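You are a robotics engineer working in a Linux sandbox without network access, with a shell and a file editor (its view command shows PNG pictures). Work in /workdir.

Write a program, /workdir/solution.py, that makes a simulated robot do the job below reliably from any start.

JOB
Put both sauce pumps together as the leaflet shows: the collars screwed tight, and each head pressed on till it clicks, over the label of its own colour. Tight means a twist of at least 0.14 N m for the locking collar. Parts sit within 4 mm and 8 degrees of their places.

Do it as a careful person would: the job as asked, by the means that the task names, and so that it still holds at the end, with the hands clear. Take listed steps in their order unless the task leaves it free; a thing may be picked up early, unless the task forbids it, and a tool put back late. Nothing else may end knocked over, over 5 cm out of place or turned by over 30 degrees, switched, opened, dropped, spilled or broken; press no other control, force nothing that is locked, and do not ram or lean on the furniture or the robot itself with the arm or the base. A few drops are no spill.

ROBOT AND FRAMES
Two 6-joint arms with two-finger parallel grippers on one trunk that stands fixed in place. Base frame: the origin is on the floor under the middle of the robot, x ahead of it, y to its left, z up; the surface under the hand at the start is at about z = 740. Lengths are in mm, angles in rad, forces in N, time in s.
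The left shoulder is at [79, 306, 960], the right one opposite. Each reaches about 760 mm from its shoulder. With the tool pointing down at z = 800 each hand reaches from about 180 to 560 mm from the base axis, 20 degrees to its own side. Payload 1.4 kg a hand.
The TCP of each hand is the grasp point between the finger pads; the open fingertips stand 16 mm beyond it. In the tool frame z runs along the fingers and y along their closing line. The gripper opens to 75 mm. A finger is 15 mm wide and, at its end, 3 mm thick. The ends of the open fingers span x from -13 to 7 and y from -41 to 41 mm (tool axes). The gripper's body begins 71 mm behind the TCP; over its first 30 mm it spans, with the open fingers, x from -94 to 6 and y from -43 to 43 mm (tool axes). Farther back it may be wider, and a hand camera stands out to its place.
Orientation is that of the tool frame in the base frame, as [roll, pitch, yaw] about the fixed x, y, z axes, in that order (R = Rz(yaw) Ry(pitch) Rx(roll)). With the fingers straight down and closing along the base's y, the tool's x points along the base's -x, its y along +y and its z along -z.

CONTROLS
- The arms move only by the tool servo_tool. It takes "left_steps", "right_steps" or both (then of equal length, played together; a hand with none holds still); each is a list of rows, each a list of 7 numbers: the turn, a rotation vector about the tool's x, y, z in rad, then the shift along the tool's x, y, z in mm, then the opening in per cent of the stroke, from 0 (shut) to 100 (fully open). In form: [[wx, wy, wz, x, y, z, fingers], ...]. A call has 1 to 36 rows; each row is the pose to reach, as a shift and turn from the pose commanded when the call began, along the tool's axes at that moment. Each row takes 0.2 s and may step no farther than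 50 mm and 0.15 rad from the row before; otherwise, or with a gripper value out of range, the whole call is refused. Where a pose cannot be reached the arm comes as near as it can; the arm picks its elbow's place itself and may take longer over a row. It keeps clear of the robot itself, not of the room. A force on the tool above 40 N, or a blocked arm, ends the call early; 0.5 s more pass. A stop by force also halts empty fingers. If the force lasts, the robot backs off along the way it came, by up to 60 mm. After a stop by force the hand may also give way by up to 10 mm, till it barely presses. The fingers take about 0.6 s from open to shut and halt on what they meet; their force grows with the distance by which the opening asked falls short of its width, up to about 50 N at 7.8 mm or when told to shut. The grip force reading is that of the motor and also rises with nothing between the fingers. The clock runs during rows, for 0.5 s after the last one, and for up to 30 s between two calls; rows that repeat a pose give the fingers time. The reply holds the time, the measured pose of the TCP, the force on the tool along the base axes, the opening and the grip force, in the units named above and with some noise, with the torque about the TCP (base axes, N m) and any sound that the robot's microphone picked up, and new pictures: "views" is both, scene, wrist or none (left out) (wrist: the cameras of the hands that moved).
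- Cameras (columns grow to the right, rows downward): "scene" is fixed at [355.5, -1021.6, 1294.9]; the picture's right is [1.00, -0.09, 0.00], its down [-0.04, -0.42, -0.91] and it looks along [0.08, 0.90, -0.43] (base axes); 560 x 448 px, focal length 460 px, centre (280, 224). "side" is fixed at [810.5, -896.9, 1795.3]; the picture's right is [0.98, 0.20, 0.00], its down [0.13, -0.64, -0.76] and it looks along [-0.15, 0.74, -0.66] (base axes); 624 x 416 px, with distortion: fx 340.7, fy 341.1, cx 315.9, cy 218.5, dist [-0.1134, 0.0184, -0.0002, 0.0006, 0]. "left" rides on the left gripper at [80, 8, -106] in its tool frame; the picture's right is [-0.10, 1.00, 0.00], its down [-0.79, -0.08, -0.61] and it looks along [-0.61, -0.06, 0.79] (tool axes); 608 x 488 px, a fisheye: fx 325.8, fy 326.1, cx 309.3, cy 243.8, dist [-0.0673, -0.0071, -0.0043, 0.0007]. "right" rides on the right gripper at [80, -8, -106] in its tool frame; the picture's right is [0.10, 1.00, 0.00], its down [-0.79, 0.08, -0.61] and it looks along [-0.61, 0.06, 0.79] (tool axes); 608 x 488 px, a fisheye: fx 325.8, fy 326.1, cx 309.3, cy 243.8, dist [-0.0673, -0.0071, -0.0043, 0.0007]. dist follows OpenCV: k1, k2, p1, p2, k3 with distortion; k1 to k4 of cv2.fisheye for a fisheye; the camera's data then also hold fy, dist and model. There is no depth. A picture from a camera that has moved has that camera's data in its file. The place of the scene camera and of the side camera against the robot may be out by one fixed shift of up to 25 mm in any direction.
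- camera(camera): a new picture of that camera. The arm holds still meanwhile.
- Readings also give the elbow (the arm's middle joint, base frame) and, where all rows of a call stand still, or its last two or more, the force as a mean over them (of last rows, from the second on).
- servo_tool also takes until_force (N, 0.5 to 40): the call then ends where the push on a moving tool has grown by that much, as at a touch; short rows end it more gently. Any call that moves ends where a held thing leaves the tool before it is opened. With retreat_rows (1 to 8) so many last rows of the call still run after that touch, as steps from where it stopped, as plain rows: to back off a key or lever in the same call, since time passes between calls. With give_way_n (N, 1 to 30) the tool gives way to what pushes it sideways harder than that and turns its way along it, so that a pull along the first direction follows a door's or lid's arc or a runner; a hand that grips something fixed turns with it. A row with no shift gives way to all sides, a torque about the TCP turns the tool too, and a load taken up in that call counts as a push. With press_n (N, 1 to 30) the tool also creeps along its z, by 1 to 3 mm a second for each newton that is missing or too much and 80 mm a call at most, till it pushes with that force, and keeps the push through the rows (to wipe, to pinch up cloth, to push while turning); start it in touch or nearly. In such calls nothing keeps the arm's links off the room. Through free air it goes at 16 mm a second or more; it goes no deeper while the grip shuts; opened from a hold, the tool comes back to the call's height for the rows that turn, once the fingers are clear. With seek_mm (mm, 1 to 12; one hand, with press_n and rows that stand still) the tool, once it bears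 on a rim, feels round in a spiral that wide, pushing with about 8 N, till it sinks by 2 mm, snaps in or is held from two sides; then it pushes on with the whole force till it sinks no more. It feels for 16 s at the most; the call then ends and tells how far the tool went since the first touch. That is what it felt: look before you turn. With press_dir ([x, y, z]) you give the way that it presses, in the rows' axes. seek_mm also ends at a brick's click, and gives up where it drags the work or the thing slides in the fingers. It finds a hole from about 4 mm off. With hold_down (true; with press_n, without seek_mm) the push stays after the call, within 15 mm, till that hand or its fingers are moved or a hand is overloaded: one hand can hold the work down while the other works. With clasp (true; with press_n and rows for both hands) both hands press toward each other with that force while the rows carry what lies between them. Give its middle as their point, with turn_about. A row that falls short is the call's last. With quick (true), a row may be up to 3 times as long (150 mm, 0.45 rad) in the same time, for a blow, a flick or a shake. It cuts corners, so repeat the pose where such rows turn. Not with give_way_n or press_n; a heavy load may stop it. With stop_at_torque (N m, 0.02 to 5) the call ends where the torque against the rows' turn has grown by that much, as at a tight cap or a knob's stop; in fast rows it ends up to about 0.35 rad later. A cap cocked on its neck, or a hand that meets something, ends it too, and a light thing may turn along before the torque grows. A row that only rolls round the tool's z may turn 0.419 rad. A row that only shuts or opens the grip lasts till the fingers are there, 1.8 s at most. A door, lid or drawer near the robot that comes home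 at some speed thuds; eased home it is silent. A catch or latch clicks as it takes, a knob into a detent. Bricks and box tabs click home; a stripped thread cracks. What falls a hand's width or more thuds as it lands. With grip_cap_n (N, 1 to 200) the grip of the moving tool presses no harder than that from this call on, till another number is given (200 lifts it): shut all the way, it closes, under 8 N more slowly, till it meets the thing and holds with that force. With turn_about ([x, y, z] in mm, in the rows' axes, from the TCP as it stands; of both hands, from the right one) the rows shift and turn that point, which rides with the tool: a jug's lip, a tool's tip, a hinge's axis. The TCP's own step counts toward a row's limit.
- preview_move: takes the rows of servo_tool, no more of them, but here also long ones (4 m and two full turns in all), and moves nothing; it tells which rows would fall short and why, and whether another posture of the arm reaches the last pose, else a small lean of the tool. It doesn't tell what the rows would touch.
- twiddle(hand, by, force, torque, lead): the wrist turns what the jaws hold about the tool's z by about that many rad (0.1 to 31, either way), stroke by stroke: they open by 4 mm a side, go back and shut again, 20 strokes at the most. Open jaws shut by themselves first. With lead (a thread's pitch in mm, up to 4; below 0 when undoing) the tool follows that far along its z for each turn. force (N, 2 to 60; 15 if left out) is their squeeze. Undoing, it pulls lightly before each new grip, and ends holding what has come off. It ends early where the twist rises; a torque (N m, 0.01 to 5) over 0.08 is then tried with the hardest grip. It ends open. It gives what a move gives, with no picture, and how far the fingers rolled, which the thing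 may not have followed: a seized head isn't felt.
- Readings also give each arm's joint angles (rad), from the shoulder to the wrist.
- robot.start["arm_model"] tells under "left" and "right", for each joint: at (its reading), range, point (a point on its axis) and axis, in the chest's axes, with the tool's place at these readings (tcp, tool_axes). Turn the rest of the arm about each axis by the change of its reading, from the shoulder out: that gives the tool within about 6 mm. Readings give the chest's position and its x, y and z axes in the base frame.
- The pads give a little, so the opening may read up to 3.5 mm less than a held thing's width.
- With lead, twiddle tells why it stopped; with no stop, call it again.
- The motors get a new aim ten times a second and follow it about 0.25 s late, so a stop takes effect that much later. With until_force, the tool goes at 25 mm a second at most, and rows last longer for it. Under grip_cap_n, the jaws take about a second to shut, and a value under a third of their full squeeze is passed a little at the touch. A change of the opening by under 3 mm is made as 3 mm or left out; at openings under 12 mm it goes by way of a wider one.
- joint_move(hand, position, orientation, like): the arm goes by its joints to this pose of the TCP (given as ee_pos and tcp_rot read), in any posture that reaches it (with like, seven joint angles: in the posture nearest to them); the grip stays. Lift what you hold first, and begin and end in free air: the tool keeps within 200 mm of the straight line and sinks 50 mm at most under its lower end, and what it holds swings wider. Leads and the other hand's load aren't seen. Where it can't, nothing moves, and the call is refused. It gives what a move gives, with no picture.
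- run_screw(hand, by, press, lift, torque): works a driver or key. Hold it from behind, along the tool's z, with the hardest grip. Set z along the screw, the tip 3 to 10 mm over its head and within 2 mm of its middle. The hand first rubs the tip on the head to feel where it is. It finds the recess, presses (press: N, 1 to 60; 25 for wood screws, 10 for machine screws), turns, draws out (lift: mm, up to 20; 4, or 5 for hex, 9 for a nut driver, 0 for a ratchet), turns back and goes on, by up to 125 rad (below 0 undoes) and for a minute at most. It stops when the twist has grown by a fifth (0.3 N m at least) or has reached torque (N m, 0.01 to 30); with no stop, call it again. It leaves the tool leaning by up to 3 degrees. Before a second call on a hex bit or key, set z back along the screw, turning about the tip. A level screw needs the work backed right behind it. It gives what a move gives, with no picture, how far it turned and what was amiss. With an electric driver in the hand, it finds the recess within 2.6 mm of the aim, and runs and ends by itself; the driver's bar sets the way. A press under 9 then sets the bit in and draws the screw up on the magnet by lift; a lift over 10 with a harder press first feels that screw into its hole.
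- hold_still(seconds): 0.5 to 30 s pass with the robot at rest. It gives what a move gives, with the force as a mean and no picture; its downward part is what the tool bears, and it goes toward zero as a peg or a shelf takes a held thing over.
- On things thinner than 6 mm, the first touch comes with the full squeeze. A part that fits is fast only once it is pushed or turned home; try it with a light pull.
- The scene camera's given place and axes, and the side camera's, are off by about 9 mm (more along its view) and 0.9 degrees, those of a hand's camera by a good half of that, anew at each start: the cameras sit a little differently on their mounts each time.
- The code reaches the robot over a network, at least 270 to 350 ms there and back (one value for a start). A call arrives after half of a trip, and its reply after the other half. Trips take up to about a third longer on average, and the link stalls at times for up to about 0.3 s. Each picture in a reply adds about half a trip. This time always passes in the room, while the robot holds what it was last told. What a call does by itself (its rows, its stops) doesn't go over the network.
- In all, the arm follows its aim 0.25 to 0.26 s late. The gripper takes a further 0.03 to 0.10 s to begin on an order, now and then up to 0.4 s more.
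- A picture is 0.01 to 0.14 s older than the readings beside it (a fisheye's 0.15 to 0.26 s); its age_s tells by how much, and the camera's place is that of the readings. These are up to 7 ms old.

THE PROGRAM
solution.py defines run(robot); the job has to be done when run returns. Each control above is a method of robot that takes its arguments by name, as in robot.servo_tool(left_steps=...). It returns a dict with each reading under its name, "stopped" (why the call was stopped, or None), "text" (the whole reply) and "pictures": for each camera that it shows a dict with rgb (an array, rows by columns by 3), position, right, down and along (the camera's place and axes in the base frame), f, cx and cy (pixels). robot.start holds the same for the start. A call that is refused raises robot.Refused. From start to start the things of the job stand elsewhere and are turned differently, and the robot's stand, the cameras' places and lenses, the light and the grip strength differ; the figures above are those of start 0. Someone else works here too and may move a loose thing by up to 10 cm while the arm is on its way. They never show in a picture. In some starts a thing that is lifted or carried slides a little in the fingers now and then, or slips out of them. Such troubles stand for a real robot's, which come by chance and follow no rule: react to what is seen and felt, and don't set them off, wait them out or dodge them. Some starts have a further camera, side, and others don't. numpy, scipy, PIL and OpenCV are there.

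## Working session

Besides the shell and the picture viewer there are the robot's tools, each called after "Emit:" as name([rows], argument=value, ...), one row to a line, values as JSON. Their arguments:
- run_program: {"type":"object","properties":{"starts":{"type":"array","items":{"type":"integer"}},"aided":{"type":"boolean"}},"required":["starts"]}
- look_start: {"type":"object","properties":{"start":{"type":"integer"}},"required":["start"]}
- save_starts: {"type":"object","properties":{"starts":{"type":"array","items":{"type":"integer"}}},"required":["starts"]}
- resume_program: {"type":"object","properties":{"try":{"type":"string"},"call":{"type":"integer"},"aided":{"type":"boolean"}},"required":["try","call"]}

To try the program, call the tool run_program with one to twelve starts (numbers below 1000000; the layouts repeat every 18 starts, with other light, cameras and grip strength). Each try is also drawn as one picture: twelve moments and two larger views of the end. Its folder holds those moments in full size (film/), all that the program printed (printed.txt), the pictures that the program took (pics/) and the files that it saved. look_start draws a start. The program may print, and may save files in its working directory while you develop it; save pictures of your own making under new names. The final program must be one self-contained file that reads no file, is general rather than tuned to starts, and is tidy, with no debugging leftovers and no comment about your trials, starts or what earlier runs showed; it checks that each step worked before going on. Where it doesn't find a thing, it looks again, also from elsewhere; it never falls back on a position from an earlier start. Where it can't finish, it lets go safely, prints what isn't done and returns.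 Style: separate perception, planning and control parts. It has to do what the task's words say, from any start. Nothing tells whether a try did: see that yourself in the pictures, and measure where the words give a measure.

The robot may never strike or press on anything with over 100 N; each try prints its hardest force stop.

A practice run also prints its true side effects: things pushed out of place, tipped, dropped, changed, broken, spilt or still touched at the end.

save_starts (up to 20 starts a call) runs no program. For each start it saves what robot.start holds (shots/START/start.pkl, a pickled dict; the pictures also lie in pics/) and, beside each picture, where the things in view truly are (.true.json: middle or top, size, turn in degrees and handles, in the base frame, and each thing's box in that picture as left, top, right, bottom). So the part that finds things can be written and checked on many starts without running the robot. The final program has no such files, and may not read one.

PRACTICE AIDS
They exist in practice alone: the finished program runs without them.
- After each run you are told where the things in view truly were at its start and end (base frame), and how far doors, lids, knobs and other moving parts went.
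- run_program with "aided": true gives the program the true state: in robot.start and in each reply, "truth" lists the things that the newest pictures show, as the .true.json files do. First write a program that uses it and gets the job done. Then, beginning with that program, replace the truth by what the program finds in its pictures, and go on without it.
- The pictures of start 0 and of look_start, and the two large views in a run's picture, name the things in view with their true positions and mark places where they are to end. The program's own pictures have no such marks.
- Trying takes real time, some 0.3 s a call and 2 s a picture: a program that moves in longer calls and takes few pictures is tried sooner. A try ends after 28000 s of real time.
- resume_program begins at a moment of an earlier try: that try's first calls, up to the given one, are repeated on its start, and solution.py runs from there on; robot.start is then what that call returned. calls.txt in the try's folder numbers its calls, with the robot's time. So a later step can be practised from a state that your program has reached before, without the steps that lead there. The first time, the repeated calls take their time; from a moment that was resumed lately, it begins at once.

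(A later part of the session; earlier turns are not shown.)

```bash
cd /workdir && cat src/f_finder.py src/j_eyes.py
```

```text
# ======================================================================
# Perception: finding things whose place is not known
# ======================================================================

WORK_AREA = np.array([(150.0, -720.0), (760.0, 800.0)])
STANDING = np.eye(4)


def lying(kind, height, slope=0.0, roll=0.0):
    """How a part rests on its side, with the middle of its foot so high and its axis rising by a slope."""
    return pose((-kind.height / 2, 0, height), rotation(EY * (np.pi / 2 - slope)) @ rotation(EZ * roll))


def upside_down(kind):
    return pose(EZ * kind.height, rotation(EY * np.pi))


TOPPLED = {JAR: [lying(JAR, 43, 0, np.pi / 2), lying(JAR, 29)], LID: [upside_down(LID)], BARREL: [lying(BARREL, 13, 0.062)],
           SPRING: [lying(SPRING, 8.8)], PISTON: [lying(PISTON, 11.1, -0.066)], COLLAR: [lying(COLLAR, 18.9)]}


def propped(kind, place, slope):
    """The pose of a lying part with one end raised to such a slope."""
    tipped = swing(np.cross(place[:3, 2], EZ), apply(place, EZ * kind.height / 2), slope) @ place
    return shifted(tipped, EZ * 0.4 * kind.height * abs(slope))


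def has_toppled(place):
    return tilt_of(place) > 0.2


def worth_of_sight(sight):
    """How much a camera tells of a point, from the vector to it: more from near and from above."""
    distance = np.linalg.norm(sight, axis=-1)
    return np.clip(sight[..., 2] / distance * 5 - 2.3, 0, 1) * np.minimum(1, 300 / distance) ** 2


def sight_of(views, points):
    """How well some views together show each point."""
    return sum((view.in_frame(view.project(points), 40) * ~view.cover.hides(view.camera[:3, 3], points, 10)
                * worth_of_sight(view.camera[:3, 3] - points) for view in views), np.zeros(len(points)))


class FloorPlan:
    """Views laid onto level planes, where a thing's level edges show in their true size and place."""

    def __init__(self, views, area=WORK_AREA, cell=1.5):
        self.views, self.cell, self.low = views, cell, area[0]
        self.size = np.ceil((area[1] - area[0]) / cell / 8).astype(int) * 8
        self.clear = [self._clear_pixels(view) for view in views]

    @staticmethod
    def _clear_pixels(view):
        """Where the picture shows more than the robot's own gripper, at every fourth pixel."""
        pixels = np.dstack(np.meshgrid(*(np.arange(0.0, size, 4) for size in view.size)))
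        eye = view.camera[:3, 3]
        hidden = view.cover.hides(eye, eye + 260 * view.rays(pixels.reshape(-1, 2)), 4).reshape(pixels.shape[:2])
        return (view.in_frame(pixels) & ~hidden).astype(np.float32)

    def place_of(self, rows, columns):
        return self.low + self.cell * np.stack([columns, rows], -1)

    def layers(self, z):
        """For each view: the window of the plan that it shows at that height, its pixels there, and their weight."""
        columns, rows = np.meshgrid(*(np.arange(3.5, size, 8) for size in self.size))
        points = np.dstack([self.place_of(rows, columns), np.full(rows.shape, z)])
        for view, clear in zip(self.views, self.clear):
            pixels = view.project(points)
            weight = view.in_frame(pixels) * worth_of_sight(view.camera[:3, 3] - points)
            if weight.any():
                coarse = ndimage.find_objects((weight > 0).astype(int))[0]
                pixels, weight = (cv2.resize(a[coarse].astype(np.float32), None, fx=8, fy=8) for a in (pixels, weight))
                window = tuple(slice(8 * part.start, 8 * part.stop) for part in coarse)
                yield view, window, pixels, cv2.erode(weight * interpolate(clear, pixels / 4), np.ones((7, 7)))

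    def edges(self, z, cue, border):
        """For each way of the normal, a map of the edges on which the views agree, with a blank border."""
        total = np.zeros((*self.size[::-1], 16), np.float32)
        weights = np.full(self.size[::-1], 0.25, np.float32)
        for view, window, pixels, weight in self.layers(z):
            total[window] += spread_out(oriented_edges(view.sample(pixels), cue)) * weight[..., None]
            weights[window] += weight
        total /= weights[..., None]
        return np.pad(total.astype(np.uint8).transpose(2, 0, 1), ((0, 0), (border, border), (border, border)))

    def likely_places(self, kind, rest, count):
        """The poses at which a thing that rests in this way matches the plan best."""
        points, outs, cues = level_edges(kind.shape, rest)
        sorts = list(zip(np.round(points[:, 2] / 4) * 4 + TABLE + TRAY_FLOOR / 2, cues))
        folds = kind.folds if rest[2, 2] ** 2 > 0.99 else 1
        radius = np.linalg.norm(points[:, :2], axis=1).max() / self.cell
        maps = {sort: self.edges(*sort, int(radius) + 2) for sort in set(sorts) if sorts.count(sort) > 2}
        best, best_yaws = np.zeros(self.size[::-1], np.uint16), np.zeros(self.size[::-1])
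        for yaw in np.arange(0, 2 * np.pi / folds, max(2.5 / radius, 0.05)) if folds else [0]:
            turn, score = rotation(EZ * yaw).T, np.zeros_like(best)
            cells = np.rint((points @ turn)[:, :2] / self.cell).astype(int) + int(radius) + 2
            for sort, (column, row), way in zip(sorts, cells, way_of(outs @ turn)):
                if sort in maps:
                    score += maps[sort][way, row:row + self.size[1], column:column + self.size[0]]
            best_yaws[score > best] = yaw
            best = np.maximum(best, score)
        rows, columns = np.nonzero((best == ndimage.maximum_filter(best, int(16 / self.cell))) & (best > 0))
        order = np.argsort(best[rows, columns])[::-1][:count]
        return [upright(*self.place_of(row, column), TABLE + TRAY_FLOOR / 2, best_yaws[row, column]) @ rest
                for row, column in zip(rows[order], columns[order])]

    def cloth(self):
        """The heap of dull red cloth on the table, as slabs where all views show its colour."""
        pieces = []
        for z in TABLE + np.arange(12.5, 165, 25):
            votes, weights = (np.zeros(self.size[::-1], np.float32) for _ in range(2))
            for view, window, pixels, weight in self.layers(z):
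                red, green, blue, _ = np.moveaxis(view.sample(pixels), -1, 0)
                votes[window] += weight * ((red - green > 0.2) & (green - blue < 0.2))
                weights[window] += weight
            filled = cv2.morphologyEx((votes > 0.8 * weights + 0.05).astype(np.uint8), cv2.MORPH_CLOSE, np.ones((3, 3)))
            filled = cv2.morphologyEx(filled, cv2.MORPH_OPEN, np.ones((int(42 / self.cell) | 1,) * 2))
            filled = cv2.erode(filled, np.ones((int(10 / self.cell) | 1,) * 2))
            tile = int(70 / self.cell)
            for row, column in itertools.product(*(range(0, size, tile) for size in filled.shape)):
                cells = np.argwhere(filled[row:row + tile, column:column + tile])
                if len(cells) > 4 * tile:
                    corners = self.place_of(*(cv2.convexHull(cells.astype(np.int32))[:, 0] + (row, column)).T)
                    pieces.append((Solid([(*c, z + dz) for c in corners for dz in (-12.5, 12.5)], 12.0), np.eye(4)))
        return Bulk(pieces)


def level_edges(shape, rest, count=90):
    """Points, ways out and cues of the level edges that a resting thing shows from above."""
    found = []
    for k in range(8):
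        eye = apply(inverse(rest), 400 * EZ + 200 * rotation(EZ * (k + 0.5) * np.pi / 4)[0])
        rows = shape.seen_from(eye)
        rows = rows[~shape.bulk(np.eye(4)).hides(eye, rows[:, :3], -0.4)]
        points, tangents, outs = apply(rest, rows[:, :3]), rows[:, 3:6] @ rest[:3, :3].T, rows[:, 6:9] @ rest[:3, :3].T
        across = np.cross(tangents, EZ)
        across *= np.where((across * outs).sum(1) < 0, -1, 1)[:, None]
        found.append(np.c_[points, across, rows[:, 9]][np.abs(tangents[:, 2]) < 0.25])
    found = np.vstack(found)
    found = found[np.random.default_rng(0).permutation(len(found))[:count]]
    return found[:, :3], found[:, 3:6], found[:, 6].astype(int)


def nearest_views(views, kind, place, cover):
    middle = apply(place, EZ * kind.height / 2)
    views = [view for view in views if view.in_frame(view.project(middle), 25)
             and not (view.cover + cover).hides(view.camera[:3, 3], middle[None], 0)[0]]
    return sorted(views, key=lambda view: np.linalg.norm(view.camera[:3, 3] - middle))[:4]


def weigh(views, kind, place, cover, doubt=8.0):
    """Fits a likely place in the nearest views together; gives the pose and how well it fits."""
    views = nearest_views(views, kind, place, cover)
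    for covariance in (spread(2.5, 2.5, 0.01, 0.06), spread(0.6, 0.6, 0.003, 0.01), spread(0.3, 0.3, 0.002, 0.005)):
        fits = [fit_shape(view, kind.shape, place, covariance, view.cover + cover) for view in views] + [NO_FIT]
        information = sum(fit.information for fit in fits) + np.linalg.inv(covariance)
        place = nudged(place, np.linalg.solve(information, sum(fit.evidence for fit in fits)))
    return place, joint_quality(fits, doubt)


def home_in(views, kind, place, pivot, cover):
    """Like weigh, for a part that may be tipped and rolled any way about a point so far along its axis."""
    lever, roll = about(-pivot * place[:3, 2]), np.r_[0, 0, 0, 0.3 * place[:3, 2]]
    covariance = lever @ spread(3, 6, 0.13, 0.1) @ lever.T + np.outer(roll, roll)
    for view in nearest_views(views, kind, place, cover) * 2:
        fit = fit_shape(view, kind.shape, place, covariance, view.cover + cover)
        if fit.quality > GOOD_FIT:
            damping = np.linalg.inv(np.eye(6) + fit.information @ spread(1.5, 1.5, 0.02, 0.02))
            covariance = np.linalg.inv(np.linalg.inv(covariance) + damping @ fit.information)
            place = nudged(place, covariance @ damping @ fit.evidence)
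    return weigh(views, kind, place, cover, 20.0)


def sight_stand(scene, views):
    """Finds the stand in one of these views of one arm whose errors are not yet known, and learns from it."""
    best, best_merit = None, 0
    for view in views:
        scene.aim(view)
        for place in FloorPlan([view], cell=4.0).likely_places(STAND, STANDING, 2):
            sight = unit(place[:3, 3] - view.camera[:3, 3])
            covariance = spread(5, 5, 0.05, 0.05) + block_diag(18 ** 2 * np.outer(sight, sight), np.zeros((3, 3)))
            fit = fit_shape(view, STAND.shape, place, covariance, view.cover)
            merit = (fit.quality - 0.45) * fit.extent
            if merit > best_merit:
                best, best_merit = (view, nudged(place, fit.twist)), merit
    if best is None:
        return None
    view, place = best
    stand = next((thing for thing in scene.things if thing.kind is STAND), None)
    stand = stand or scene.add(STAND, upright(*place[:2, 3], TABLE, yaw_of(place)), spread(50, 0.05, 0.0003, 0.3))
    scene.seen_at(view, stand, place)
    return stand


def trays_of(scene):
    return [thing for thing in scene.things if thing.kind in TRAYS.values()]


def floor_at(scene, point):
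    """The height of the tray's floor or the table there."""
    in_tray = any((np.abs(apply(inverse(tray.pose), point)[:2]) < TRAY_HALF).all() for tray in trays_of(scene))
    return TABLE + TRAY_FLOOR * in_tray


def cup_places(scene, kind):
    if kind.name not in CUPS:
        return []
    x, y, _ = CUPS[kind.name]
    return [tray.pose @ pose((x if tray.kind is TRAYS["left"] else -x, y, TRAY_FLOOR)) for tray in trays_of(scene)]


def resting(scene, place, rest=STANDING):
    """The pose nearest to a place in which a thing rests on the floor in that way."""
    foot = place @ inverse(rest)
    return upright(*foot[:2, 3], floor_at(scene, foot[:3, 3]), yaw_of(foot)) @ rest


def find_trays(scene, views, stand):
    for side, kind in TRAYS.items():
        if any(tray.kind is kind for tray in trays_of(scene)):
            continue
        own = [view for view in views if view.side == side]
        area = WORK_AREA.copy()
        area[SIDES.index(side), 1] = stand.pose[1, 3]
        places = [upright(*place[:2, 3], TABLE, yaw_of(place) + flip) for flip in (0, np.pi)
                  for place in FloorPlan(own, area, 4.0).likely_places(kind, STANDING, 2)]
        place, quality = max((weigh(own, kind, place, stand.bulk()) for place in places), key=lambda found: found[1])
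        if quality > GOOD_FIT:
            scene.add(kind, upright(*place[:2, 3], TABLE, yaw_of(place)), spread(4, 0.05, 0.0003, 0.02))


def standing_places(scene, plan, kind, count, hunches=()):
    """Places for upright things of a kind, with how well they fit."""
    cover, known = scene.bulk(), known_places(scene)
    guesses = [resting(scene, place) for place in plan.likely_places(kind, STANDING, 3 * count + 3)] + cup_places(scene, kind)
    weighed = [weigh(plan.views, kind, place, cover) for place in guesses if is_vacant(kind, place, known)]
    return ([(resting(scene, place), quality) for place, quality in best_apart(kind, weighed, known)]
            + [weigh(plan.views, kind, place, cover) for place in hunches])


def toppled_places(scene, plan, kind):
    """Places for things of a kind that lie, maybe with one end on something, or lean in a cup."""
    cover, known = scene.bulk(), known_places(scene)
    guesses = [(propped(kind, resting(scene, place, rest), slope), kind.height / 2) for rest in TOPPLED.get(kind, [])
               for place in plan.likely_places(kind, rest, 5) for slope in (0, -0.28, 0.28)]
    guesses += [(nudged(place, np.r_[0, 0, 5, 0.4 * rotation(EZ * way)[0]]), 0)
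                for place in cup_places(scene, kind) for way in np.arange(6) * np.pi / 3]
    weighed = [home_in(plan.views, kind, place, pivot, cover) for place, pivot in guesses if is_vacant(kind, place, known)]
    return best_apart(kind, [(place, quality) for place, quality in weighed
                             if -5 < kind.shape.bulk(place).lowest() - TABLE < 14], known)


def known_places(scene):
    return [(thing.kind, thing.pose) for thing in scene.things if not (thing.lost or thing in trays_of(scene))]


def is_vacant(kind, place, taken):
    return all(np.linalg.norm((place - other)[:2, 3]) > 15 and kind.shape.bulk(place).gap(sort.shape.bulk(other), 0) > -3
               for sort, other in taken)


def best_apart(kind, weighed, taken):
    """Of weighed places, those that overlap no better one and nothing that is taken."""
    found = []
    for place, quality in sorted(weighed, key=lambda entry: -entry[1]):
        if is_vacant(kind, place, taken + [(kind, other) for other, _ in found]):
            found.append((place, quality))
    return found


def learn_layout(scene, views):
    """Finds the stand and the trays in the first views of both arms, and with them the arms' errors."""
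    stand = None
    for side in SIDES:
        own = [view for view in views if view.side == side]
        for view in own[:2]:
            scene.study_fingers(view)
        stand = sight_stand(scene, own) or stand
        for view in own:
            scene.study(view, scene.things)
    if stand:
        find_trays(scene, views, stand)
        review(scene, views)
    return stand


def review(scene, views):
    """Goes over all views once more, so that each one's camera is placed by all that is known by now."""
    present = scene.stances()
    for view in views:
        scene.study(view, scene.things)
    scene.doubt_again()
    for side in SIDES:
        for view in [view for view in views if view.side == side][:2]:
            scene.study_fingers(view)
    for view in views:
        scene.study(view, scene.things)
    scene.take_stances(present)


# ======================================================================
# Control: looking
# ======================================================================

PARTS = {HEADS["yellow"]: 1, HEADS["red"]: 1, JAR: 2, LID: 2, BARREL: 2, COLLAR: 2, PISTON: 2, SPRING: 2}
NO_SIGN, LIKELY_FIT, SURE_FIT = 0.25, 0.42, 0.62
CLEAR_EXTENT = 20.0
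FRESH, ASKEW = spread(2.0, 0.3, 0.004, 0.04), spread(2.5, 2.0, 0.03, 0.04)


def spots_round(place, across, along):
    """Nine points over the table, spread so far in the axes of a place."""
    spots = [(x * across, y * along, 60) for x in (-1, 0, 1) for y in (-1, 0, 1)]
    spots = apply(upright(*place[:2, 3], TABLE, yaw_of(place)), spots)
    return spots[spots[:, 0] > WORK_AREA[0, 0]]


class Eyes:
    """Takes the hand cameras to where they are needed and keeps the scene up to date."""

    def __init__(self, scene, hands):
        self.scene, self.hands = scene, hands
        self.stand, self.parts, self.first_views = None, [], []
        self.last_postures = {hand: hand.joints for hand in hands.values()}

    def look(self, hand, *focus):
        """Learns from a new picture, the things in focus last; gives the view and the fits."""
        view = hand.picture()
        near = [thing for thing in self.scene.things if not thing.holder and not thing.lost
                and np.linalg.norm(thing.middle - view.camera[:3, 3]) < (550 if thing is self.stand else 420)]
        if near and np.abs(hand.joints - self.last_postures[hand]).max() > 0.1:
            self.scene.take_bearings(view, near)
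        self.last_postures[hand] = hand.joints
        return view, self.scene.study(view, [thing for thing in near if thing not in focus] + list(focus), focus)

    def inspect(self, hand, thing):
        """Looks at a thing, and makes sure that it and the loose things round it are where they were."""
        gone = [other for other, fit in self.look(hand, thing)[1].items()
                if not (other.fitted or other in trays_of(self.scene))
                and fit.extent > CLEAR_EXTENT and fit.quality < (LIKELY_FIT if other is thing else NO_SIGN)]
        for other in gone:
            self.scene.lose(other)
        if gone:
            raise Snag(f"the {gone[0].kind.name} is not where it was")

    def sweep(self):
        """Looks over the table with both hands till the stand and the trays are found; notes the cloth and the parts."""
        for sweep in range(3):
            self.withdraw()
            for hand in self.hands.values():
                for joints in survey_postures(hand.arm, sweep):
                    if self.take_post(hand, [joints]):
                        self.first_views.append(hand.picture())
                hand.withdraw()
            self.stand = learn_layout(self.scene, self.first_views)
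            if self.stand and len(trays_of(self.scene)) == 2:
                self.scene.clutter = FloorPlan(self.first_views).cloth()
                self.parts = [self.scene.add(kind, STANDING, FRESH) for kind, count in PARTS.items() for _ in range(count)]
                for part in self.parts:
                    self.scene.lose(part)
                return
        self.first_views.clear()
        raise Snag("the stand and the two trays were not all found")

    def survey(self):
        """Finds all that is on the table."""
        if not self.parts:
            self.sweep()
        spots = np.vstack([spots_round(tray.pose, 110, 120) for tray in trays_of(self.scene)])
        self.search([part for part in self.parts if part.lost], self.first_views, spots)
        review(self.scene, self.first_views)
        self.first_views.clear()

    def withdraw(self):
        """Parks both hands, the higher one first unless the other is in its way."""
        higher, lower = sorted(self.hands.values(), key=lambda hand: -hand.arm.tool[2, 3])
        with contextlib.suppress(OutOfReach):
            higher.withdraw()
        lower.withdraw()
        higher.withdraw()

    def find_again(self, thing, hunches=()):
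        self.search([thing], [], spots_round(thing.pose, 90, 90), hunches)
        self.withdraw()

    def search(self, things, views, spots, hunches=()):
        """Looks for lost things with ever more views: at the likely spots first, then all over the table."""
        everywhere = np.vstack([spots_round(thing.pose, 170, 190) for thing in (*trays_of(self.scene), self.stand)])
        for points, enough, most in ((spots, 1.0, 5), (spots, 2.2, 5), (everywhere, 1.0, 10), (everywhere, 2.5, 10)):
            self.fill_in(views, points, enough, most)
            area = np.clip([points[:, :2].min(0) - 200, points[:, :2].max(0) + 200], *WORK_AREA)
            for kind in dict.fromkeys(thing.kind for thing in things):
                alike, plan = [thing for thing in things if thing.kind is kind], FloorPlan(views[:], area)
                self.take_finds(alike, views, standing_places(self.scene, plan, kind, len(alike), hunches))
                if any(thing.lost for thing in alike):
                    self.take_finds(alike, views, toppled_places(self.scene, plan, kind))
            things = [thing for thing in things if thing.lost]
            if not things:
                return
        raise Snag(f"the {things[0].kind.name} was not found")

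    def take_finds(self, alike, views, found):
        """Gives lost things of one kind the places that fit best; doubtful ones get a near look."""
        for place, quality in sorted(found, key=lambda entry: -entry[1]):
            thing = next((thing for thing in alike if thing.lost), None)
            if thing and quality > LIKELY_FIT:
                doubtful = quality < SURE_FIT or has_toppled(place)
                if doubtful:
                    self.fill_in(views, [apply(place, EZ * thing.kind.height / 2)], np.inf, 1)
                self.scene.put(thing, place, ASKEW if has_toppled(place) else FRESH)
                if doubtful and self.scene.fit(views[-1], thing).quality < LIKELY_FIT + 0.04:
                    self.scene.lose(thing)

    def fill_in(self, views, points, enough, most):
        """Adds views of the points that the views so far show worst, till all are shown well enough."""
        points = np.array(points)
        for _ in range(most):
            shown = sight_of(views, points)
            if not len(points) or shown.min() >= enough:
                break
            point, points = points[shown.argmin()], np.delete(points, shown.argmin(), 0)
            earlier = unit(np.array([view.camera[:3, 3] - point for view in views] + [-EZ]))
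            hand = min((hand for hand in self.hands.values() if not hand.load),
                       key=lambda hand: np.linalg.norm(hand.kinematics.base - point))
            hand.partner.withdraw()

            def worth(offsets):
                return worth_of_sight(1.3 * offsets) * (1.3 - (unit(offsets) @ earlier.T).max(1))

            cover = self.scene.bulk().apart_from(point, 15)
            lookouts = Space(self.scene, hand.arm).lookouts(point, hand.opening, worth, 3, cover, 200)
            if self.take_post(hand, lookouts):
                views.append(self.look(hand)[0])

    @staticmethod
    def take_post(hand, lookouts):
        """Goes to the first of some postures to which there is a route; tells whether there was one."""
        for joints in lookouts:
            try:
                hand.travel(joints)
                return True
            except OutOfReach:
                continue
        return False

    def watch(self, worker, point, subjects, reserved):
        """Brings the other hand's camera to where it sees a point from the side of the working hand's."""
        hand = worker.partner
        own = unit(((worker.arm.tool @ worker.arm.eye)[:3, 3] - point) * (1, 1, 0))

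        def worth(offsets):
            level, distance = unit(offsets * (1, 1, 0)), np.linalg.norm(offsets, axis=1)
            return (1.3 - (level @ own) ** 2) / distance * np.exp(-((offsets[:, 2] / distance - 0.4) / 0.55) ** 2)

        cover = worker.arm.bulk() + self.scene.bulk(subjects)
        lookouts = Space(self.scene, hand.arm, reserved=reserved).lookouts(point, hand.opening, worth, 4, cover)
        return hand if self.take_post(hand, lookouts) else None
```

```bash
cd /workdir && cat src/g_plan.py src/h_grips.py
```

```text
# ======================================================================
# Planning: routes and lookouts
# ======================================================================

ROBOT_BODY = Bulk((solid, np.eye(4)) for solid in (block((-200, -440, 835), (150, 440, 893), 30.0),
                                                   drum(75, 893, 1750, spacing=30.0)))
TRAVEL_MARGIN = 22.0
ARM_MARGIN, SELF_MARGIN = 28.0, 12.0
LEEWAY = 0.05
# While a thing is lost, the hands stay above all that it may be.
HIGHEST_PART, HIGHEST_PUMP = 125.0, 215.0
HAND_EXTREMES = np.array([(0, 40, 16, 1), (0, -40, 16, 1), (80, 0, -106, 1), (-44, 0, -205, 1)])


class Snag(Exception):
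    """A step did not go as planned."""


class OutOfReach(Snag):
    """An arm cannot get where it should."""


def outward(side):
    return 1 if side == "left" else -1


def tool_turn(azimuth, pitch, lean=0.0):
    """Fingers down, the camera behind them as seen along azimuth; pitch swings the fingers ahead."""
    return rotation(EZ * azimuth) @ rotation(-EY * pitch) @ rotation(EX * lean) @ FINGERS_DOWN


def posture(arm, radius, bearing, z, pitch=0.0, roll=0.0, lean=0.0):
    """The joints that put the tool at a radius and bearing from the arm's base; bearings grow outward."""
    bearing, roll, lean = (angle * outward(arm.side) for angle in (bearing, roll, lean))
    position = arm.kinematics.base * (1, 1, 0) + (radius * np.cos(bearing), radius * np.sin(bearing), z)
    return arm.kinematics.solve(pose(position, tool_turn(bearing, pitch, lean) @ rotation(-EZ * roll)))


def parked(arm):
    return posture(arm, 280, 0.35, 1010, 0.15)


def survey_postures(arm, sweep):
    """Postures that show an arm's half of the table; each further sweep shows it from elsewhere."""
    return [posture(arm, *np.add(numbers, sweep * np.array([-12, 0.14, 12, 0.05, 0.2, 0]))) for numbers in (
        (265, 0.45, 975, -0.1, 0.0, 0.0), (375, 0.55, 1000, 0.15, -0.4, 0.1), (430, 0.05, 1000, 0.35, 0.3, 0.0),
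        (270, -0.1, 975, -0.08, -0.3, 0.15), (330, -0.4, 1000, 0.1, 0.8, -0.2), (440, -0.55, 1000, 0.3, -0.3, 0.0),
        (400, -0.95, 1010, 0.3, 0.2, -0.1), (290, -0.9, 990, 0.0, -0.2, 0.1))]


class Space:
    """The room that one arm has to move in, with what it carries."""

    def __init__(self, scene, arm, ignored=(), with_other_arm=True, reserved=Bulk()):
        self.arm = arm
        self.floor = TABLE + max([-6] + [HIGHEST_PUMP if thing.kind is STAND else HIGHEST_PART
                                         for thing in scene.things if thing.lost])
        self.things = scene.bulk([*ignored, *(thing for thing in scene.things if thing.holder is arm)])
        self.other_arm = Bulk(piece for other in scene.arms.values() if other is not arm and with_other_arm
                              for piece in other.bulk().pieces) + reserved
        self.load = [(solid, thing.place) for thing in scene.things if thing.holder is arm
                     for solid in thing.kind.shape.solids]
        self.far_edge = far_edge(scene)

    def clearance(self, joints, opening, enough=TRAVEL_MARGIN):
        """The least gap between the arm in that posture and all else, but no more than enough."""
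        if any(np.abs(joints - barred)[1:].max() < 0.12 for barred in self.arm.barred):
            return -TRAVEL_MARGIN
        tool = self.arm.tool_at(joints)
        hand, links = self.arm.hand_bulk(tool, opening), self.arm.links_at(joints)
        body = Bulk(hand.pieces[2 * len(FINGER):] + links.pieces[1:])
        hand = hand + Bulk((solid, tool @ place) for solid, place in self.load)
        enough = min(enough, body.lowest() - TABLE - TRAY_FLOOR, hand.lowest() - self.floor)
        if self.far_edge is not None:
            enough = min(enough, -(hand.corners() @ self.far_edge[:3]).max() - self.far_edge[3])
        enough = (hand + Bulk(links.pieces[1:])).gap(self.things, enough)
        enough = hand.gap(ROBOT_BODY + Bulk(links.pieces[:1]), enough + SELF_MARGIN) - SELF_MARGIN
        return (hand + links).gap(self.other_arm, enough + ARM_MARGIN) - ARM_MARGIN

    def raised(self, joints, rise):
        """The posture with the tool higher, and nearer the base if it has to be."""
        tool = self.arm.tool_at(joints)
        inward = unit((self.arm.kinematics.base - tool[:3, 3]) * (1, 1, 0))
        options = self.arm.joints_for(np.array([shifted(tool, EZ * rise + inward * back) for back in range(0, 260, 20)]))
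        usable = self.arm.kinematics.leeway(options) > min(LEEWAY, self.arm.kinematics.leeway(joints))
        return options[usable.argmax()] if usable.any() else joints

    def route(self, goal, opening):
        """Postures from where the arm is to the goal, as clear of everything as its two ends allow."""
        if not self.arm.kinematics.leeway(goal) > -0.02:
            raise OutOfReach(f"the {self.arm.side} arm cannot reach there")
        start = self.arm.stance.joints
        ends = [(self.arm.tool_at(joints)[:3, 3], self.clearance(joints, opening)) for joints in (start, goal)]
        ways = [[start, goal]] + [[start, self.raised(start, up), self.raised(goal, down), goal]
                                  for up, down in ((40, 40), (100, 20), (20, 100), (100, 100), (180, 180))]
        drawn_in = [np.r_[joints[0], parked(self.arm)[1:5], joints[5]] for joints in (start, goal)]
        ways += [[start, self.raised(start, rise), *drawn_in, self.raised(goal, rise), goal] for rise in (60, 160)]
        best, least = None, 12.0
        for way in ways:
            path, shortfall = through(way, 0.035), 0.0
            for joints in path[1:-1]:
                position = self.arm.tool_at(joints)[:3, 3]
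                need = min(TRAVEL_MARGIN, *(gap - 2 + 0.25 * np.linalg.norm(position - end) for end, gap in ends))
                shortfall = max(shortfall, need - self.clearance(joints, opening, need))
                if shortfall >= least:
                    break
            if shortfall < least:
                best, least = path, shortfall
            if least < 0.1:
                break
        if best is None:
            raise OutOfReach(f"the {self.arm.side} arm has no clear route")
        return best

    def lookouts(self, point, opening, worth, count, cover=Bulk(), nearest=130.0):
        """Clear postures from which the arm's camera has the point in sight past the cover, the worthiest first.

        worth rates the vectors from the point to the camera.
        """
        arm = self.arm
        offsets, tools, seen = sight_lines(arm, nearest)
        tools[:, :3, 3] += point
        joints = arm.joints_for(tools)
        usable = np.flatnonzero(arm.kinematics.leeway(joints) > 0.12)
        usable = usable[~gripper_bulk(np.eye(4), opening).hides(arm.eye[:3, 3], seen[usable], 16)]
        usable = usable[~cover.hides(point, point + offsets[usable], 7)]
        centred = unit(seen[usable] - arm.eye[:3, 3]) @ arm.eye[:3, 2]
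        left, found = usable[np.argsort(-worth(offsets[usable]) * centred)], []
        for _ in range(600):
            if not len(left) or len(found) == count:
                break
            shortfall = TRAVEL_MARGIN - 4 - self.clearance(joints[left[0]], opening)
            if shortfall <= 0:
                found.append(joints[left[0]])
                left = left[np.linalg.norm(offsets[left] - offsets[left[0]], axis=1) > 45]
            else:
                moves = np.einsum("nij,kj->nki", tools[left, :3] - tools[left[0], :3], HAND_EXTREMES)
                left = left[np.linalg.norm(moves, axis=2).max(1) > 15 + shortfall]
        return found


def sight_lines(arm, nearest):
    """Many ways for an arm's camera to face the origin: its place, the tool's pose, and the origin in the tool's frame."""
    chance, size = np.random.default_rng(1), 120000
    heights, azimuths = chance.uniform(0.1, 1.0, size), chance.uniform(-np.pi, np.pi, size)
    offsets = np.c_[np.sqrt(1 - heights ** 2)[:, None] * np.c_[np.cos(azimuths), np.sin(azimuths)], heights]
    offsets *= chance.uniform(nearest, 380, (size, 1))
    along = unit(np.c_[chance.uniform(-1.6, 1.6, (size, 2)), -np.ones(size)])
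    across = unit(np.cross(along, np.c_[chance.normal(size=(size, 2)), np.zeros(size)]))
    turns = np.stack([np.cross(across, along), across, along], -1)
    seen = arm.eye[:3, 3] - np.einsum("nij,ni->nj", turns, offsets)
    arm.lens.camera = arm.eye
    facing = arm.lens.in_frame(arm.lens.project(seen), 75)
    tools = np.tile(np.eye(4), (facing.sum(), 1, 1))
    tools[:, :3, :3], tools[:, :3, 3] = turns[facing], offsets[facing] - turns[facing] @ arm.eye[:3, 3]
    return offsets[facing], tools, seen[facing]


def through(postures, step):
    """A dense path through some postures."""
    path = [postures[0]]
    for start, end in zip(postures, postures[1:]):
        path.extend(np.linspace(start, end, 1 + max(1, int(np.ceil(np.abs(end - start).max() / step))))[1:])
    return path


def tray_corners(tray):
    return apply(tray.pose, np.c_[rounded_rectangle(*TRAY_HALF), np.zeros(4)])


def far_edge(scene):
    """The plane behind the trays, leaning back like the leaflet that stands there."""
    trays = trays_of(scene)
    if len(trays) < 2:
        return None
    away = unit(np.cross(trays[0].pose[:3, 3] - trays[1].pose[:3, 3], EZ))
    away *= np.sign(away[0])
    reach = max((tray_corners(tray) @ away).max() for tray in trays) + 90
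    normal = unit(away - 0.4 * EZ)
    return np.r_[normal, -normal @ (away * reach + EZ * TABLE)]


# ======================================================================
# Planning: where each part goes
# ======================================================================

# How a part goes in: into which thing, through a mouth how high on that one, how deep it is pushed and how much farther
# it gets later; how deep the first try aims, from what depth on it has entered, and how far short it is still home;
# from how high it is brought, with which pushes in turn, and with how much play (level, vertical, tilt, yaw) it sits.
Fitting = namedtuple("Fitting", "support mouth depth farther probe entry short clear forces play")
HEAD_FITTING = Fitting(PISTON, 88, 12, 0, 15, 1.5, 1.5, 16, (8, 12, 16, 20, 24, 27, 30, 33), (0.6, 1.0, 0.02, 0.05))
FITTINGS = {JAR: Fitting(STAND, 50, 44, 0, 8, 2.8, 3.0, 16, (3, 6, 10), (1.2, 0.6, 0.005, 0.025)),
            LID: Fitting(JAR, 105, 6, 0, 11, 1.3, 1.2, 16, (6, 12, 18), (0.3, 0.5, 0.005, 0.008)),
            BARREL: Fitting(LID, 14, 80, 0, 8, 2.8, 2.0, 16, (4, 8, 14), (0.7, 0.6, 0.007, 0.06)),
            SPRING: Fitting(BARREL, 110, 36, 68, 8, 2.8, 10, 16, (0, 2), (1.0, 1.0, 0.01, 0.01)),
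            PISTON: Fitting(BARREL, 110, 44, 0, 13, 2.2, 2.0, 16, (4, 7, 11, 16), (0.7, 1.5, 0.025, 0.01)),
            COLLAR: Fitting(PISTON, 75, 36.7, 6, 8, 2.8, 2.5, 29, (3, 5, 7), (0.8, 1.5, 0.015, 0.01)),
            **{kind: HEAD_FITTING for kind in HEADS.values()}}


class Seat:
    """A part's place: down through the mouth of its support, on the parts of the earlier seats."""

    def __init__(self, part, colour, stand, earlier):
        self.part, self.colour, self.earlier = part, colour, list(earlier)
        self.fitting, self.stack = FITTINGS[part.kind], [seat.part for seat in earlier]
        self.support = next(thing for thing in (stand, *self.stack) if thing.kind is self.fitting.support)
        self.guide = stand if part.kind.folds == 1 else self.support
        self.mouth = np.array([BAY_X[colour] * (self.support is stand), 0, self.fitting.mouth])
        self.depth, self.turn = self.fitting.depth, 0.0

    def at(self, height):
        """The part's pose with its foot so far above the mouth."""
        return upright(*(apply(self.support.pose, self.mouth) + EZ * height), yaw_of(self.guide.pose) + self.turn)

    @property
    def home(self):
        return self.at(-self.depth)

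    @property
    def height(self):
        """How far the part's foot is above the mouth."""
        return self.part.pose[2, 3] - self.at(0)[2, 3]

    def halts(self):
        """Where the part may have come to rest if it slipped out over its seat."""
        return [self.at(height) for height in (0, -self.fitting.depth / 2, -self.fitting.depth, -self.depth)]

    def go_farther(self):
        self.depth = self.fitting.depth + self.fitting.farther

    def yaw_miss(self, place):
        """How far a place is turned from the nearest turn in which the part fits."""
        folds = self.part.kind.folds
        return wrap(yaw_of(place) - yaw_of(self.home), 2 * np.pi / folds) if folds else 0.0

    def align(self, place):
        """Of the turns in which the part fits, takes the one nearest to a place."""
        self.turn += yaw_of(place) - yaw_of(self.home) - self.yaw_miss(place)

    def in_line(self, tilt):
        """Whether the part passes through the mouth; the deeper it is, the less it can be off, however it looks."""
        deep = max(-self.height, 0)
        aside = (apply(self.part.pose, EZ * min(deep, self.part.kind.height)) - self.at(0)[:3, 3])[:2]
        return not self.part.lost and np.linalg.norm(aside) < 4.5 + deep / 12 and tilt_of(self.part.pose) < tilt + deep / 600

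    def has_entered(self):
        return self.in_line(0.2) and self.height < -self.fitting.entry

    def holds(self):
        """Whether the part sits as it should."""
        return (self.in_line(0.05) and -4 < self.height + self.depth < self.fitting.short + 1.5
                and abs(self.yaw_miss(self.part.pose)) < 0.1)

    def bind(self, scene):
        """Tells the scene that the fitted part may have moved, but only within its play."""
        play = spread(*self.fitting.play)
        self.align(self.part.pose)
        scene.loosen(self.part, play / 4)
        scene.relate(self.part, self.support, self.home, play)

    def adopt(self, scene):
        """From now on the part is known by its seat."""
        self.align(self.part.pose)
        scene.put(self.part, self.home, 100 * spread(*self.fitting.play))
        self.bind(scene)
        self.part.fitted = True


def plan_seats(scene, stand):
    """All seats in the leaflet's order; of two like parts, each bay gets the one on its side."""
    pumps = []
    for colour, x in BAY_X.items():
        seats = []
        for kind in (JAR, LID, BARREL, SPRING, PISTON, COLLAR, HEADS[colour]):
            alike = [thing for thing in scene.things if thing.kind is kind]
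            part = max(alike, key=lambda thing: thing.pose[1, 3] * x * np.copysign(1, stand.pose[1, 0]))
            seats.append(Seat(part, colour, stand, seats))
        pumps.append(seats)
    return [seat for pair in zip(*pumps) for seat in pair]


# ======================================================================
# Planning: grips, and which arm takes a part where
# ======================================================================

# A way to hold a part: the fingertips' height over its foot, its width between the pads, the squeeze,
# the sides to take it from, and what it costs to use this hold.
Hold = namedtuple("Hold", "height width force azimuths cost", defaults=[0])
ALL_ROUND = tuple(np.radians(range(0, 360, 15)))
ACROSS, ALONG = (np.pi / 2, -np.pi / 2), (0, np.pi)
HOLDS = {JAR: [Hold(80, 58, 18, ACROSS)], LID: [Hold(8.5, 58, 25, ACROSS), Hold(15.5, 50, 25, ALONG, 2)],
         BARREL: [Hold(95, 26, 30, ALL_ROUND)], SPRING: [Hold(44, 17.6, 15, ALL_ROUND)],
         PISTON: [Hold(60, 12.1, 25, ALL_ROUND)], COLLAR: [Hold(3, 37.6, 30, ALL_ROUND)],
         **{kind: [Hold(6, 29.6, 45, ALL_ROUND)] for kind in HEADS.values()}}
PITCHES = np.radians([0, 10, 20, 30, 40, 50, -10, -20, -30, -40])
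SPARE_OPENING, RELEASE_OPENING = 22.0, 12.0
OVER_PART, OVER_PISTON = 38.0, 65.0

# An arm's trip with a part: the grip is the tool's pose in the part's frame, the goal the part's pose at the end.
Leg = namedtuple("Leg", "arm hold opening grip goal cost")


def grip_of(hold, azimuth, pitch):
    turn = tool_turn(azimuth, pitch)
    lowest = ((FINGERTIP_CORNERS - PAD) @ turn[2]).min()
    return pose(EZ * (hold.height - lowest) - turn @ PAD, turn)


@functools.lru_cache(maxsize=None)
def grips_for(kind):
    """All ways to take a part, each a hold and the tool's pose; the shut fingers stay clear of a head's spout."""
    spout = Bulk((solid, np.eye(4)) for solid in kind.shape.solids[2:] if kind in HEADS.values())
    grips = [(hold, grip_of(hold, azimuth, pitch)) for hold in HOLDS[kind] for azimuth in hold.azimuths for pitch in PITCHES]
    return [(hold, grip) for hold, grip in grips if gripper_bulk(grip, hold.width).gap(spout, 4) > 3]


def level_grips(kind, place, heights):
    """Ways to take a toppled part at some heights along it, with the fingers closing level."""
    hold, heading = HOLDS[kind][0], np.arctan2(place[1, 2], place[0, 2])
    turns = [place[:3, :3].T @ tool_turn(heading + flip, pitch) for flip in ALONG for pitch in PITCHES]
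    grips = [(hold._replace(height=height), pose(EZ * (height + 5) - turn @ PAD, turn)) for height in heights for turn in turns]
    return [(hold, grip) for hold, grip in grips if gripper_bulk(grip, hold.width + 3).gap(kind.shape.bulk(np.eye(4)), 1) > 0]


def fingertips_height(tools):
    return (tools[..., 2, :3] @ FINGERTIP_CORNERS.T).min(-1) + tools[..., 2, 3]


def headroom(tool, things):
    """How far a tool must rise for its fingertips to be well over some things."""
    return max(thing.bulk().corners()[:, 2].max() for thing in things) + 12 - fingertips_height(tool)


def turned_round(places, count=len(ALL_ROUND)):
    """Each of some places, turned about its own axis in so many even steps."""
    return np.array([place @ upright(0, 0, 0, 2 * np.pi * k / count) for place in places for k in range(count)]).reshape(-1, 4, 4)


def alike_poses(kind, place):
    """All poses in which an upright part looks the same."""
    return turned_round([place], kind.folds or len(ALL_ROUND))


class Stop:
    """Prices tool poses at which an arm takes or leaves a part, coming from so many mm above."""

    def __init__(self, scene, arm, part, rise, spare, ignored=()):
        self.scene, self.arm, self.rise, self.spare = scene, arm, rise, spare
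        self.space = Space(scene, arm, (part, *ignored), with_other_arm=False)
        self.space.load = []
        self.known = {}

    def opening(self, hold):
        return min(hold.width + self.spare, FULL_OPENING)

    def strain(self, tools):
        """Grows as the tool slants and the joints near their ends; infinite beyond, or if the fingers don't close level."""
        raised = tools.copy()
        raised[..., 2, 3] += self.rise
        joints = self.arm.joints_for(tools)
        leeway = np.minimum(self.arm.kinematics.leeway(joints), self.arm.kinematics.leeway(self.arm.joints_for(raised)))
        slant, cant = np.arccos(np.clip(-tools[..., 2, 2], -1, 1)), np.abs(tools[..., 2, 1])
        strain = 0.12 / np.maximum(leeway, LEEWAY) + 0.05 * joints[..., 5] ** 2 + 2.5 * slant ** 2 + 30 * cant ** 2
        return np.where((leeway > LEEWAY) & (cant < 0.2), strain, np.inf)

    def crowding(self, tool, hold):
        """Grows as the arm nears other things; infinite where it would touch them."""
        key = tool.round(3).tobytes()
            gap, wide = 12, self.opening(hold)
            for up, opening in ((0, wide), (min(self.rise, 30), wide), (0, hold.width)):
                gap = self.space.clearance(self.arm.joints_for(shifted(tool, EZ * up)), opening, gap) if gap > 1 else gap
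            self.known[key] = ((12 - gap) / 5) ** 2 if gap > 1 else np.inf


def best_leg(ways, place, taking, goals, leaving):
    """The cheapest of some ways for an arm to take a part from a place to one of some goals, or None."""
    if not ways:
        return None
    holds, grips = zip(*ways)
    starts = place @ np.array(grips)
    floor = floor_at(taking.scene, apply(place, EZ * holds[0].height))
    starts[:, 2, 3] += np.maximum(floor + 2.5 - fingertips_height(starts), 0)
    grips = inverse(place) @ starts
    ends = goals @ grips[:, None]
    costs = (taking.strain(starts) + [hold.cost for hold in holds])[:, None] + leaving.strain(ends)
    best = None
    for k, g in zip(*np.unravel_index(np.argsort(costs, axis=None), costs.shape)):
        if costs[k, g] >= (best.cost if best else np.inf):
            break
        cost = costs[k, g] + taking.crowding(starts[k], holds[k])
        cost += leaving.crowding(ends[k, g], holds[k]) if cost < np.inf else 0
        if cost < (best.cost if best else np.inf):
            best = Leg(leaving.arm, holds[k], taking.opening(holds[k]), grips[k], goals[g], cost)
    return best


def cheapest(legs):
    return min(filter(None, legs), key=lambda leg: leg.cost, default=None)


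def free_spots(scene, part, count):
    """Clear, level places between and on the trays, the nearest to both arms first."""
    corners = np.vstack([tray_corners(tray) for tray in trays_of(scene)])[:, :2]
    edges = ConvexHull(corners).equations
    grid = np.mgrid[tuple(slice(low, high, 25) for low, high in zip(corners.min(0), corners.max(0)))].reshape(2, -1).T
    grid = grid[(grid @ edges[:, :2].T + edges[:, 2]).max(1) < -45]
    reach = np.max([np.linalg.norm(grid - arm.kinematics.base[:2], axis=1) for arm in scene.arms.values()], axis=0)
    others, room, spots = scene.bulk([part]), drum(55, 0, 110), []
    for x, y in grid[np.argsort(reach)]:
        spot = resting(scene, upright(x, y, 0))
        if all(np.linalg.norm((spot - other)[:2, 3]) > 40 for other in spots) and Bulk([(room, spot)]).gap(others, 1) > 0:
            spots.append(spot)
        if len(spots) == count:
            break
    return spots


def lying_spots(kind, spots):
    return [spot @ rest for spot in turned_round(spots, 12) for rest in TOPPLED.get(kind, [])[:1]]


def plan_righting(scene, part):
    """The leg that stands a toppled part on a free spot or, first, lays it so that a hand can stand it up."""
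    kind, spots = part.kind, free_spots(scene, part, 8)
    stops = [Stop(scene, arm, part, OVER_PART, RELEASE_OPENING) for arm in scene.arms.values()]

    def leg(ways, place, goals):
        return cheapest(best_leg(ways, place, stop, turned_round(goals), stop) for stop in stops)

    def stand_up(place):
        return leg(grips_for(kind) if tilt_of(place) < 0.7 else level_grips(kind, place, [HOLDS[kind][0].height]), place, spots)

    best = stand_up(part.pose)
    least = best.cost if best else np.inf
    by_middle = level_grips(kind, part.pose, kind.height * np.array([0.45, 0.3, 0.55]))
    for spot in lying_spots(kind, spots) if least > 7 else []:
        second = stand_up(spot)
        for slope in (0, -0.3, 0.3):
            later = (second.cost if second else np.inf) + 2 + 20 * abs(slope)
            first = later + 1 < least and leg(by_middle, part.pose, [propped(kind, spot, slope)])
            if first and first.cost + later < least:
                best, least = first, first.cost + later
    if best is None:
        raise Snag(f"no grip stands the {kind.name} up")
    return best


def plan_leg(scene, seat):
    """The next leg on a part's way to its seat, and whether it ends there; if not, it ends at a spot to change grip."""
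    part, kind, arms = seat.part, seat.part.kind, scene.arms.values()
    if has_toppled(part.pose):
        return plan_righting(scene, part), False
    taking = [Stop(scene, arm, part, OVER_PART, SPARE_OPENING) for arm in arms]
    seating = [Stop(scene, arm, part, seat.depth + seat.fitting.clear, RELEASE_OPENING, seat.stack) for arm in arms]

    def to_seat(place):
        return cheapest(best_leg(grips_for(kind), place, take, alike_poses(kind, seat.home), leave)
                        for take, leave in zip(taking, seating))

    direct = to_seat(part.pose)
    best, least = direct, direct.cost if direct else np.inf
    if least > 7:
        turns = np.arange(0, 2 * np.pi / kind.folds, np.pi / 6) if kind.folds else [0]
        for spot, yaw in itertools.product(free_spots(scene, part, 6), turns):
            spot = spot @ upright(0, 0, 0, yaw)
            second = to_seat(spot)
            if second and second.cost + 3 < least:
                first = cheapest(best_leg(grips_for(kind), part.pose, stop, alike_poses(kind, spot), stop) for stop in taking)
                if first and first.cost + second.cost + 2 < least:
                    best, least = first, first.cost + second.cost + 2
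    if best is None:
        raise Snag(f"no grip takes the {kind.name} to its place")
    return best, best is direct


def plan_push(scene, seat):
    """How to take hold again of a part that has entered its seat."""
    stops = (Stop(scene, arm, seat.part, OVER_PISTON, SPARE_OPENING, seat.stack) for arm in scene.arms.values())
    leg = cheapest(best_leg(grips_for(seat.part.kind), seat.part.pose, stop, seat.home[None], stop) for stop in stops)
    if leg is None:
        raise Snag(f"no grip gets at the {seat.part.kind.name} in its place")
    return leg


def plan_parking(scene, part, hold):
    """A free spot on which the arm that holds a part can stand it, or else lay it."""
    stop, spots = Stop(scene, part.holder, part, OVER_PART, RELEASE_OPENING), free_spots(scene, part, 14)
    for goals in (turned_round(spots), turned_round(lying_spots(part.kind, spots))):
        tools = goals @ inverse(part.place)
        strains = stop.strain(tools)
        for k in np.argsort(strains):
            if strains[k] < 6 and stop.crowding(tools[k], hold) < 2:
                return goals[k]
    raise Snag(f"there is no room to put the {part.kind.name} down")


# How an arm turns a collar: the pitch of its grip, the side from which it begins, and how far it goes on clockwise.
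Stroke = namedtuple("Stroke", "arm pitch azimuth sweep merit")


def plan_stroke(scene, seat):
    """The longest stroke that either arm can give a collar in one hold; the hand comes and goes at its middle."""
    hold, step = HOLDS[COLLAR][0], np.pi / 18
    foot, best = pose(seat.part.pose[:3, 3]), None
    for pitch, arm in itertools.product(sorted(PITCHES, key=abs), scene.arms.values()):
        tools = np.array([foot @ grip_of(hold, -step * k, pitch) for k in range(36)])
        usable = arm.kinematics.leeway(arm.joints_for(tools)) > 0.1
        if best is None or usable.sum() * step - 3 * abs(pitch) > best.merit:
            stop = Stop(scene, arm, seat.part, OVER_PISTON, RELEASE_OPENING, seat.stack)
            usable[usable] = [stop.crowding(tool, hold) < 3 for tool in tools[usable]]
            steps = np.array([np.r_[np.roll(usable, -k), False].argmin() - 1 for k in range(36)])
            first, sweep = steps.argmax(), steps.max() * step
            stroke = Stroke(arm, pitch, -step * first, sweep, sweep - 3 * abs(pitch))
            middle = foot @ grip_of(hold, stroke.azimuth - sweep / 2, pitch)
            if sweep > 0.4 and stop.strain(middle) < np.inf and (best is None or stroke.merit > best.merit):
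                best = stroke
    if best is None:
        raise Snag("no arm can turn the collar")
    return best
```

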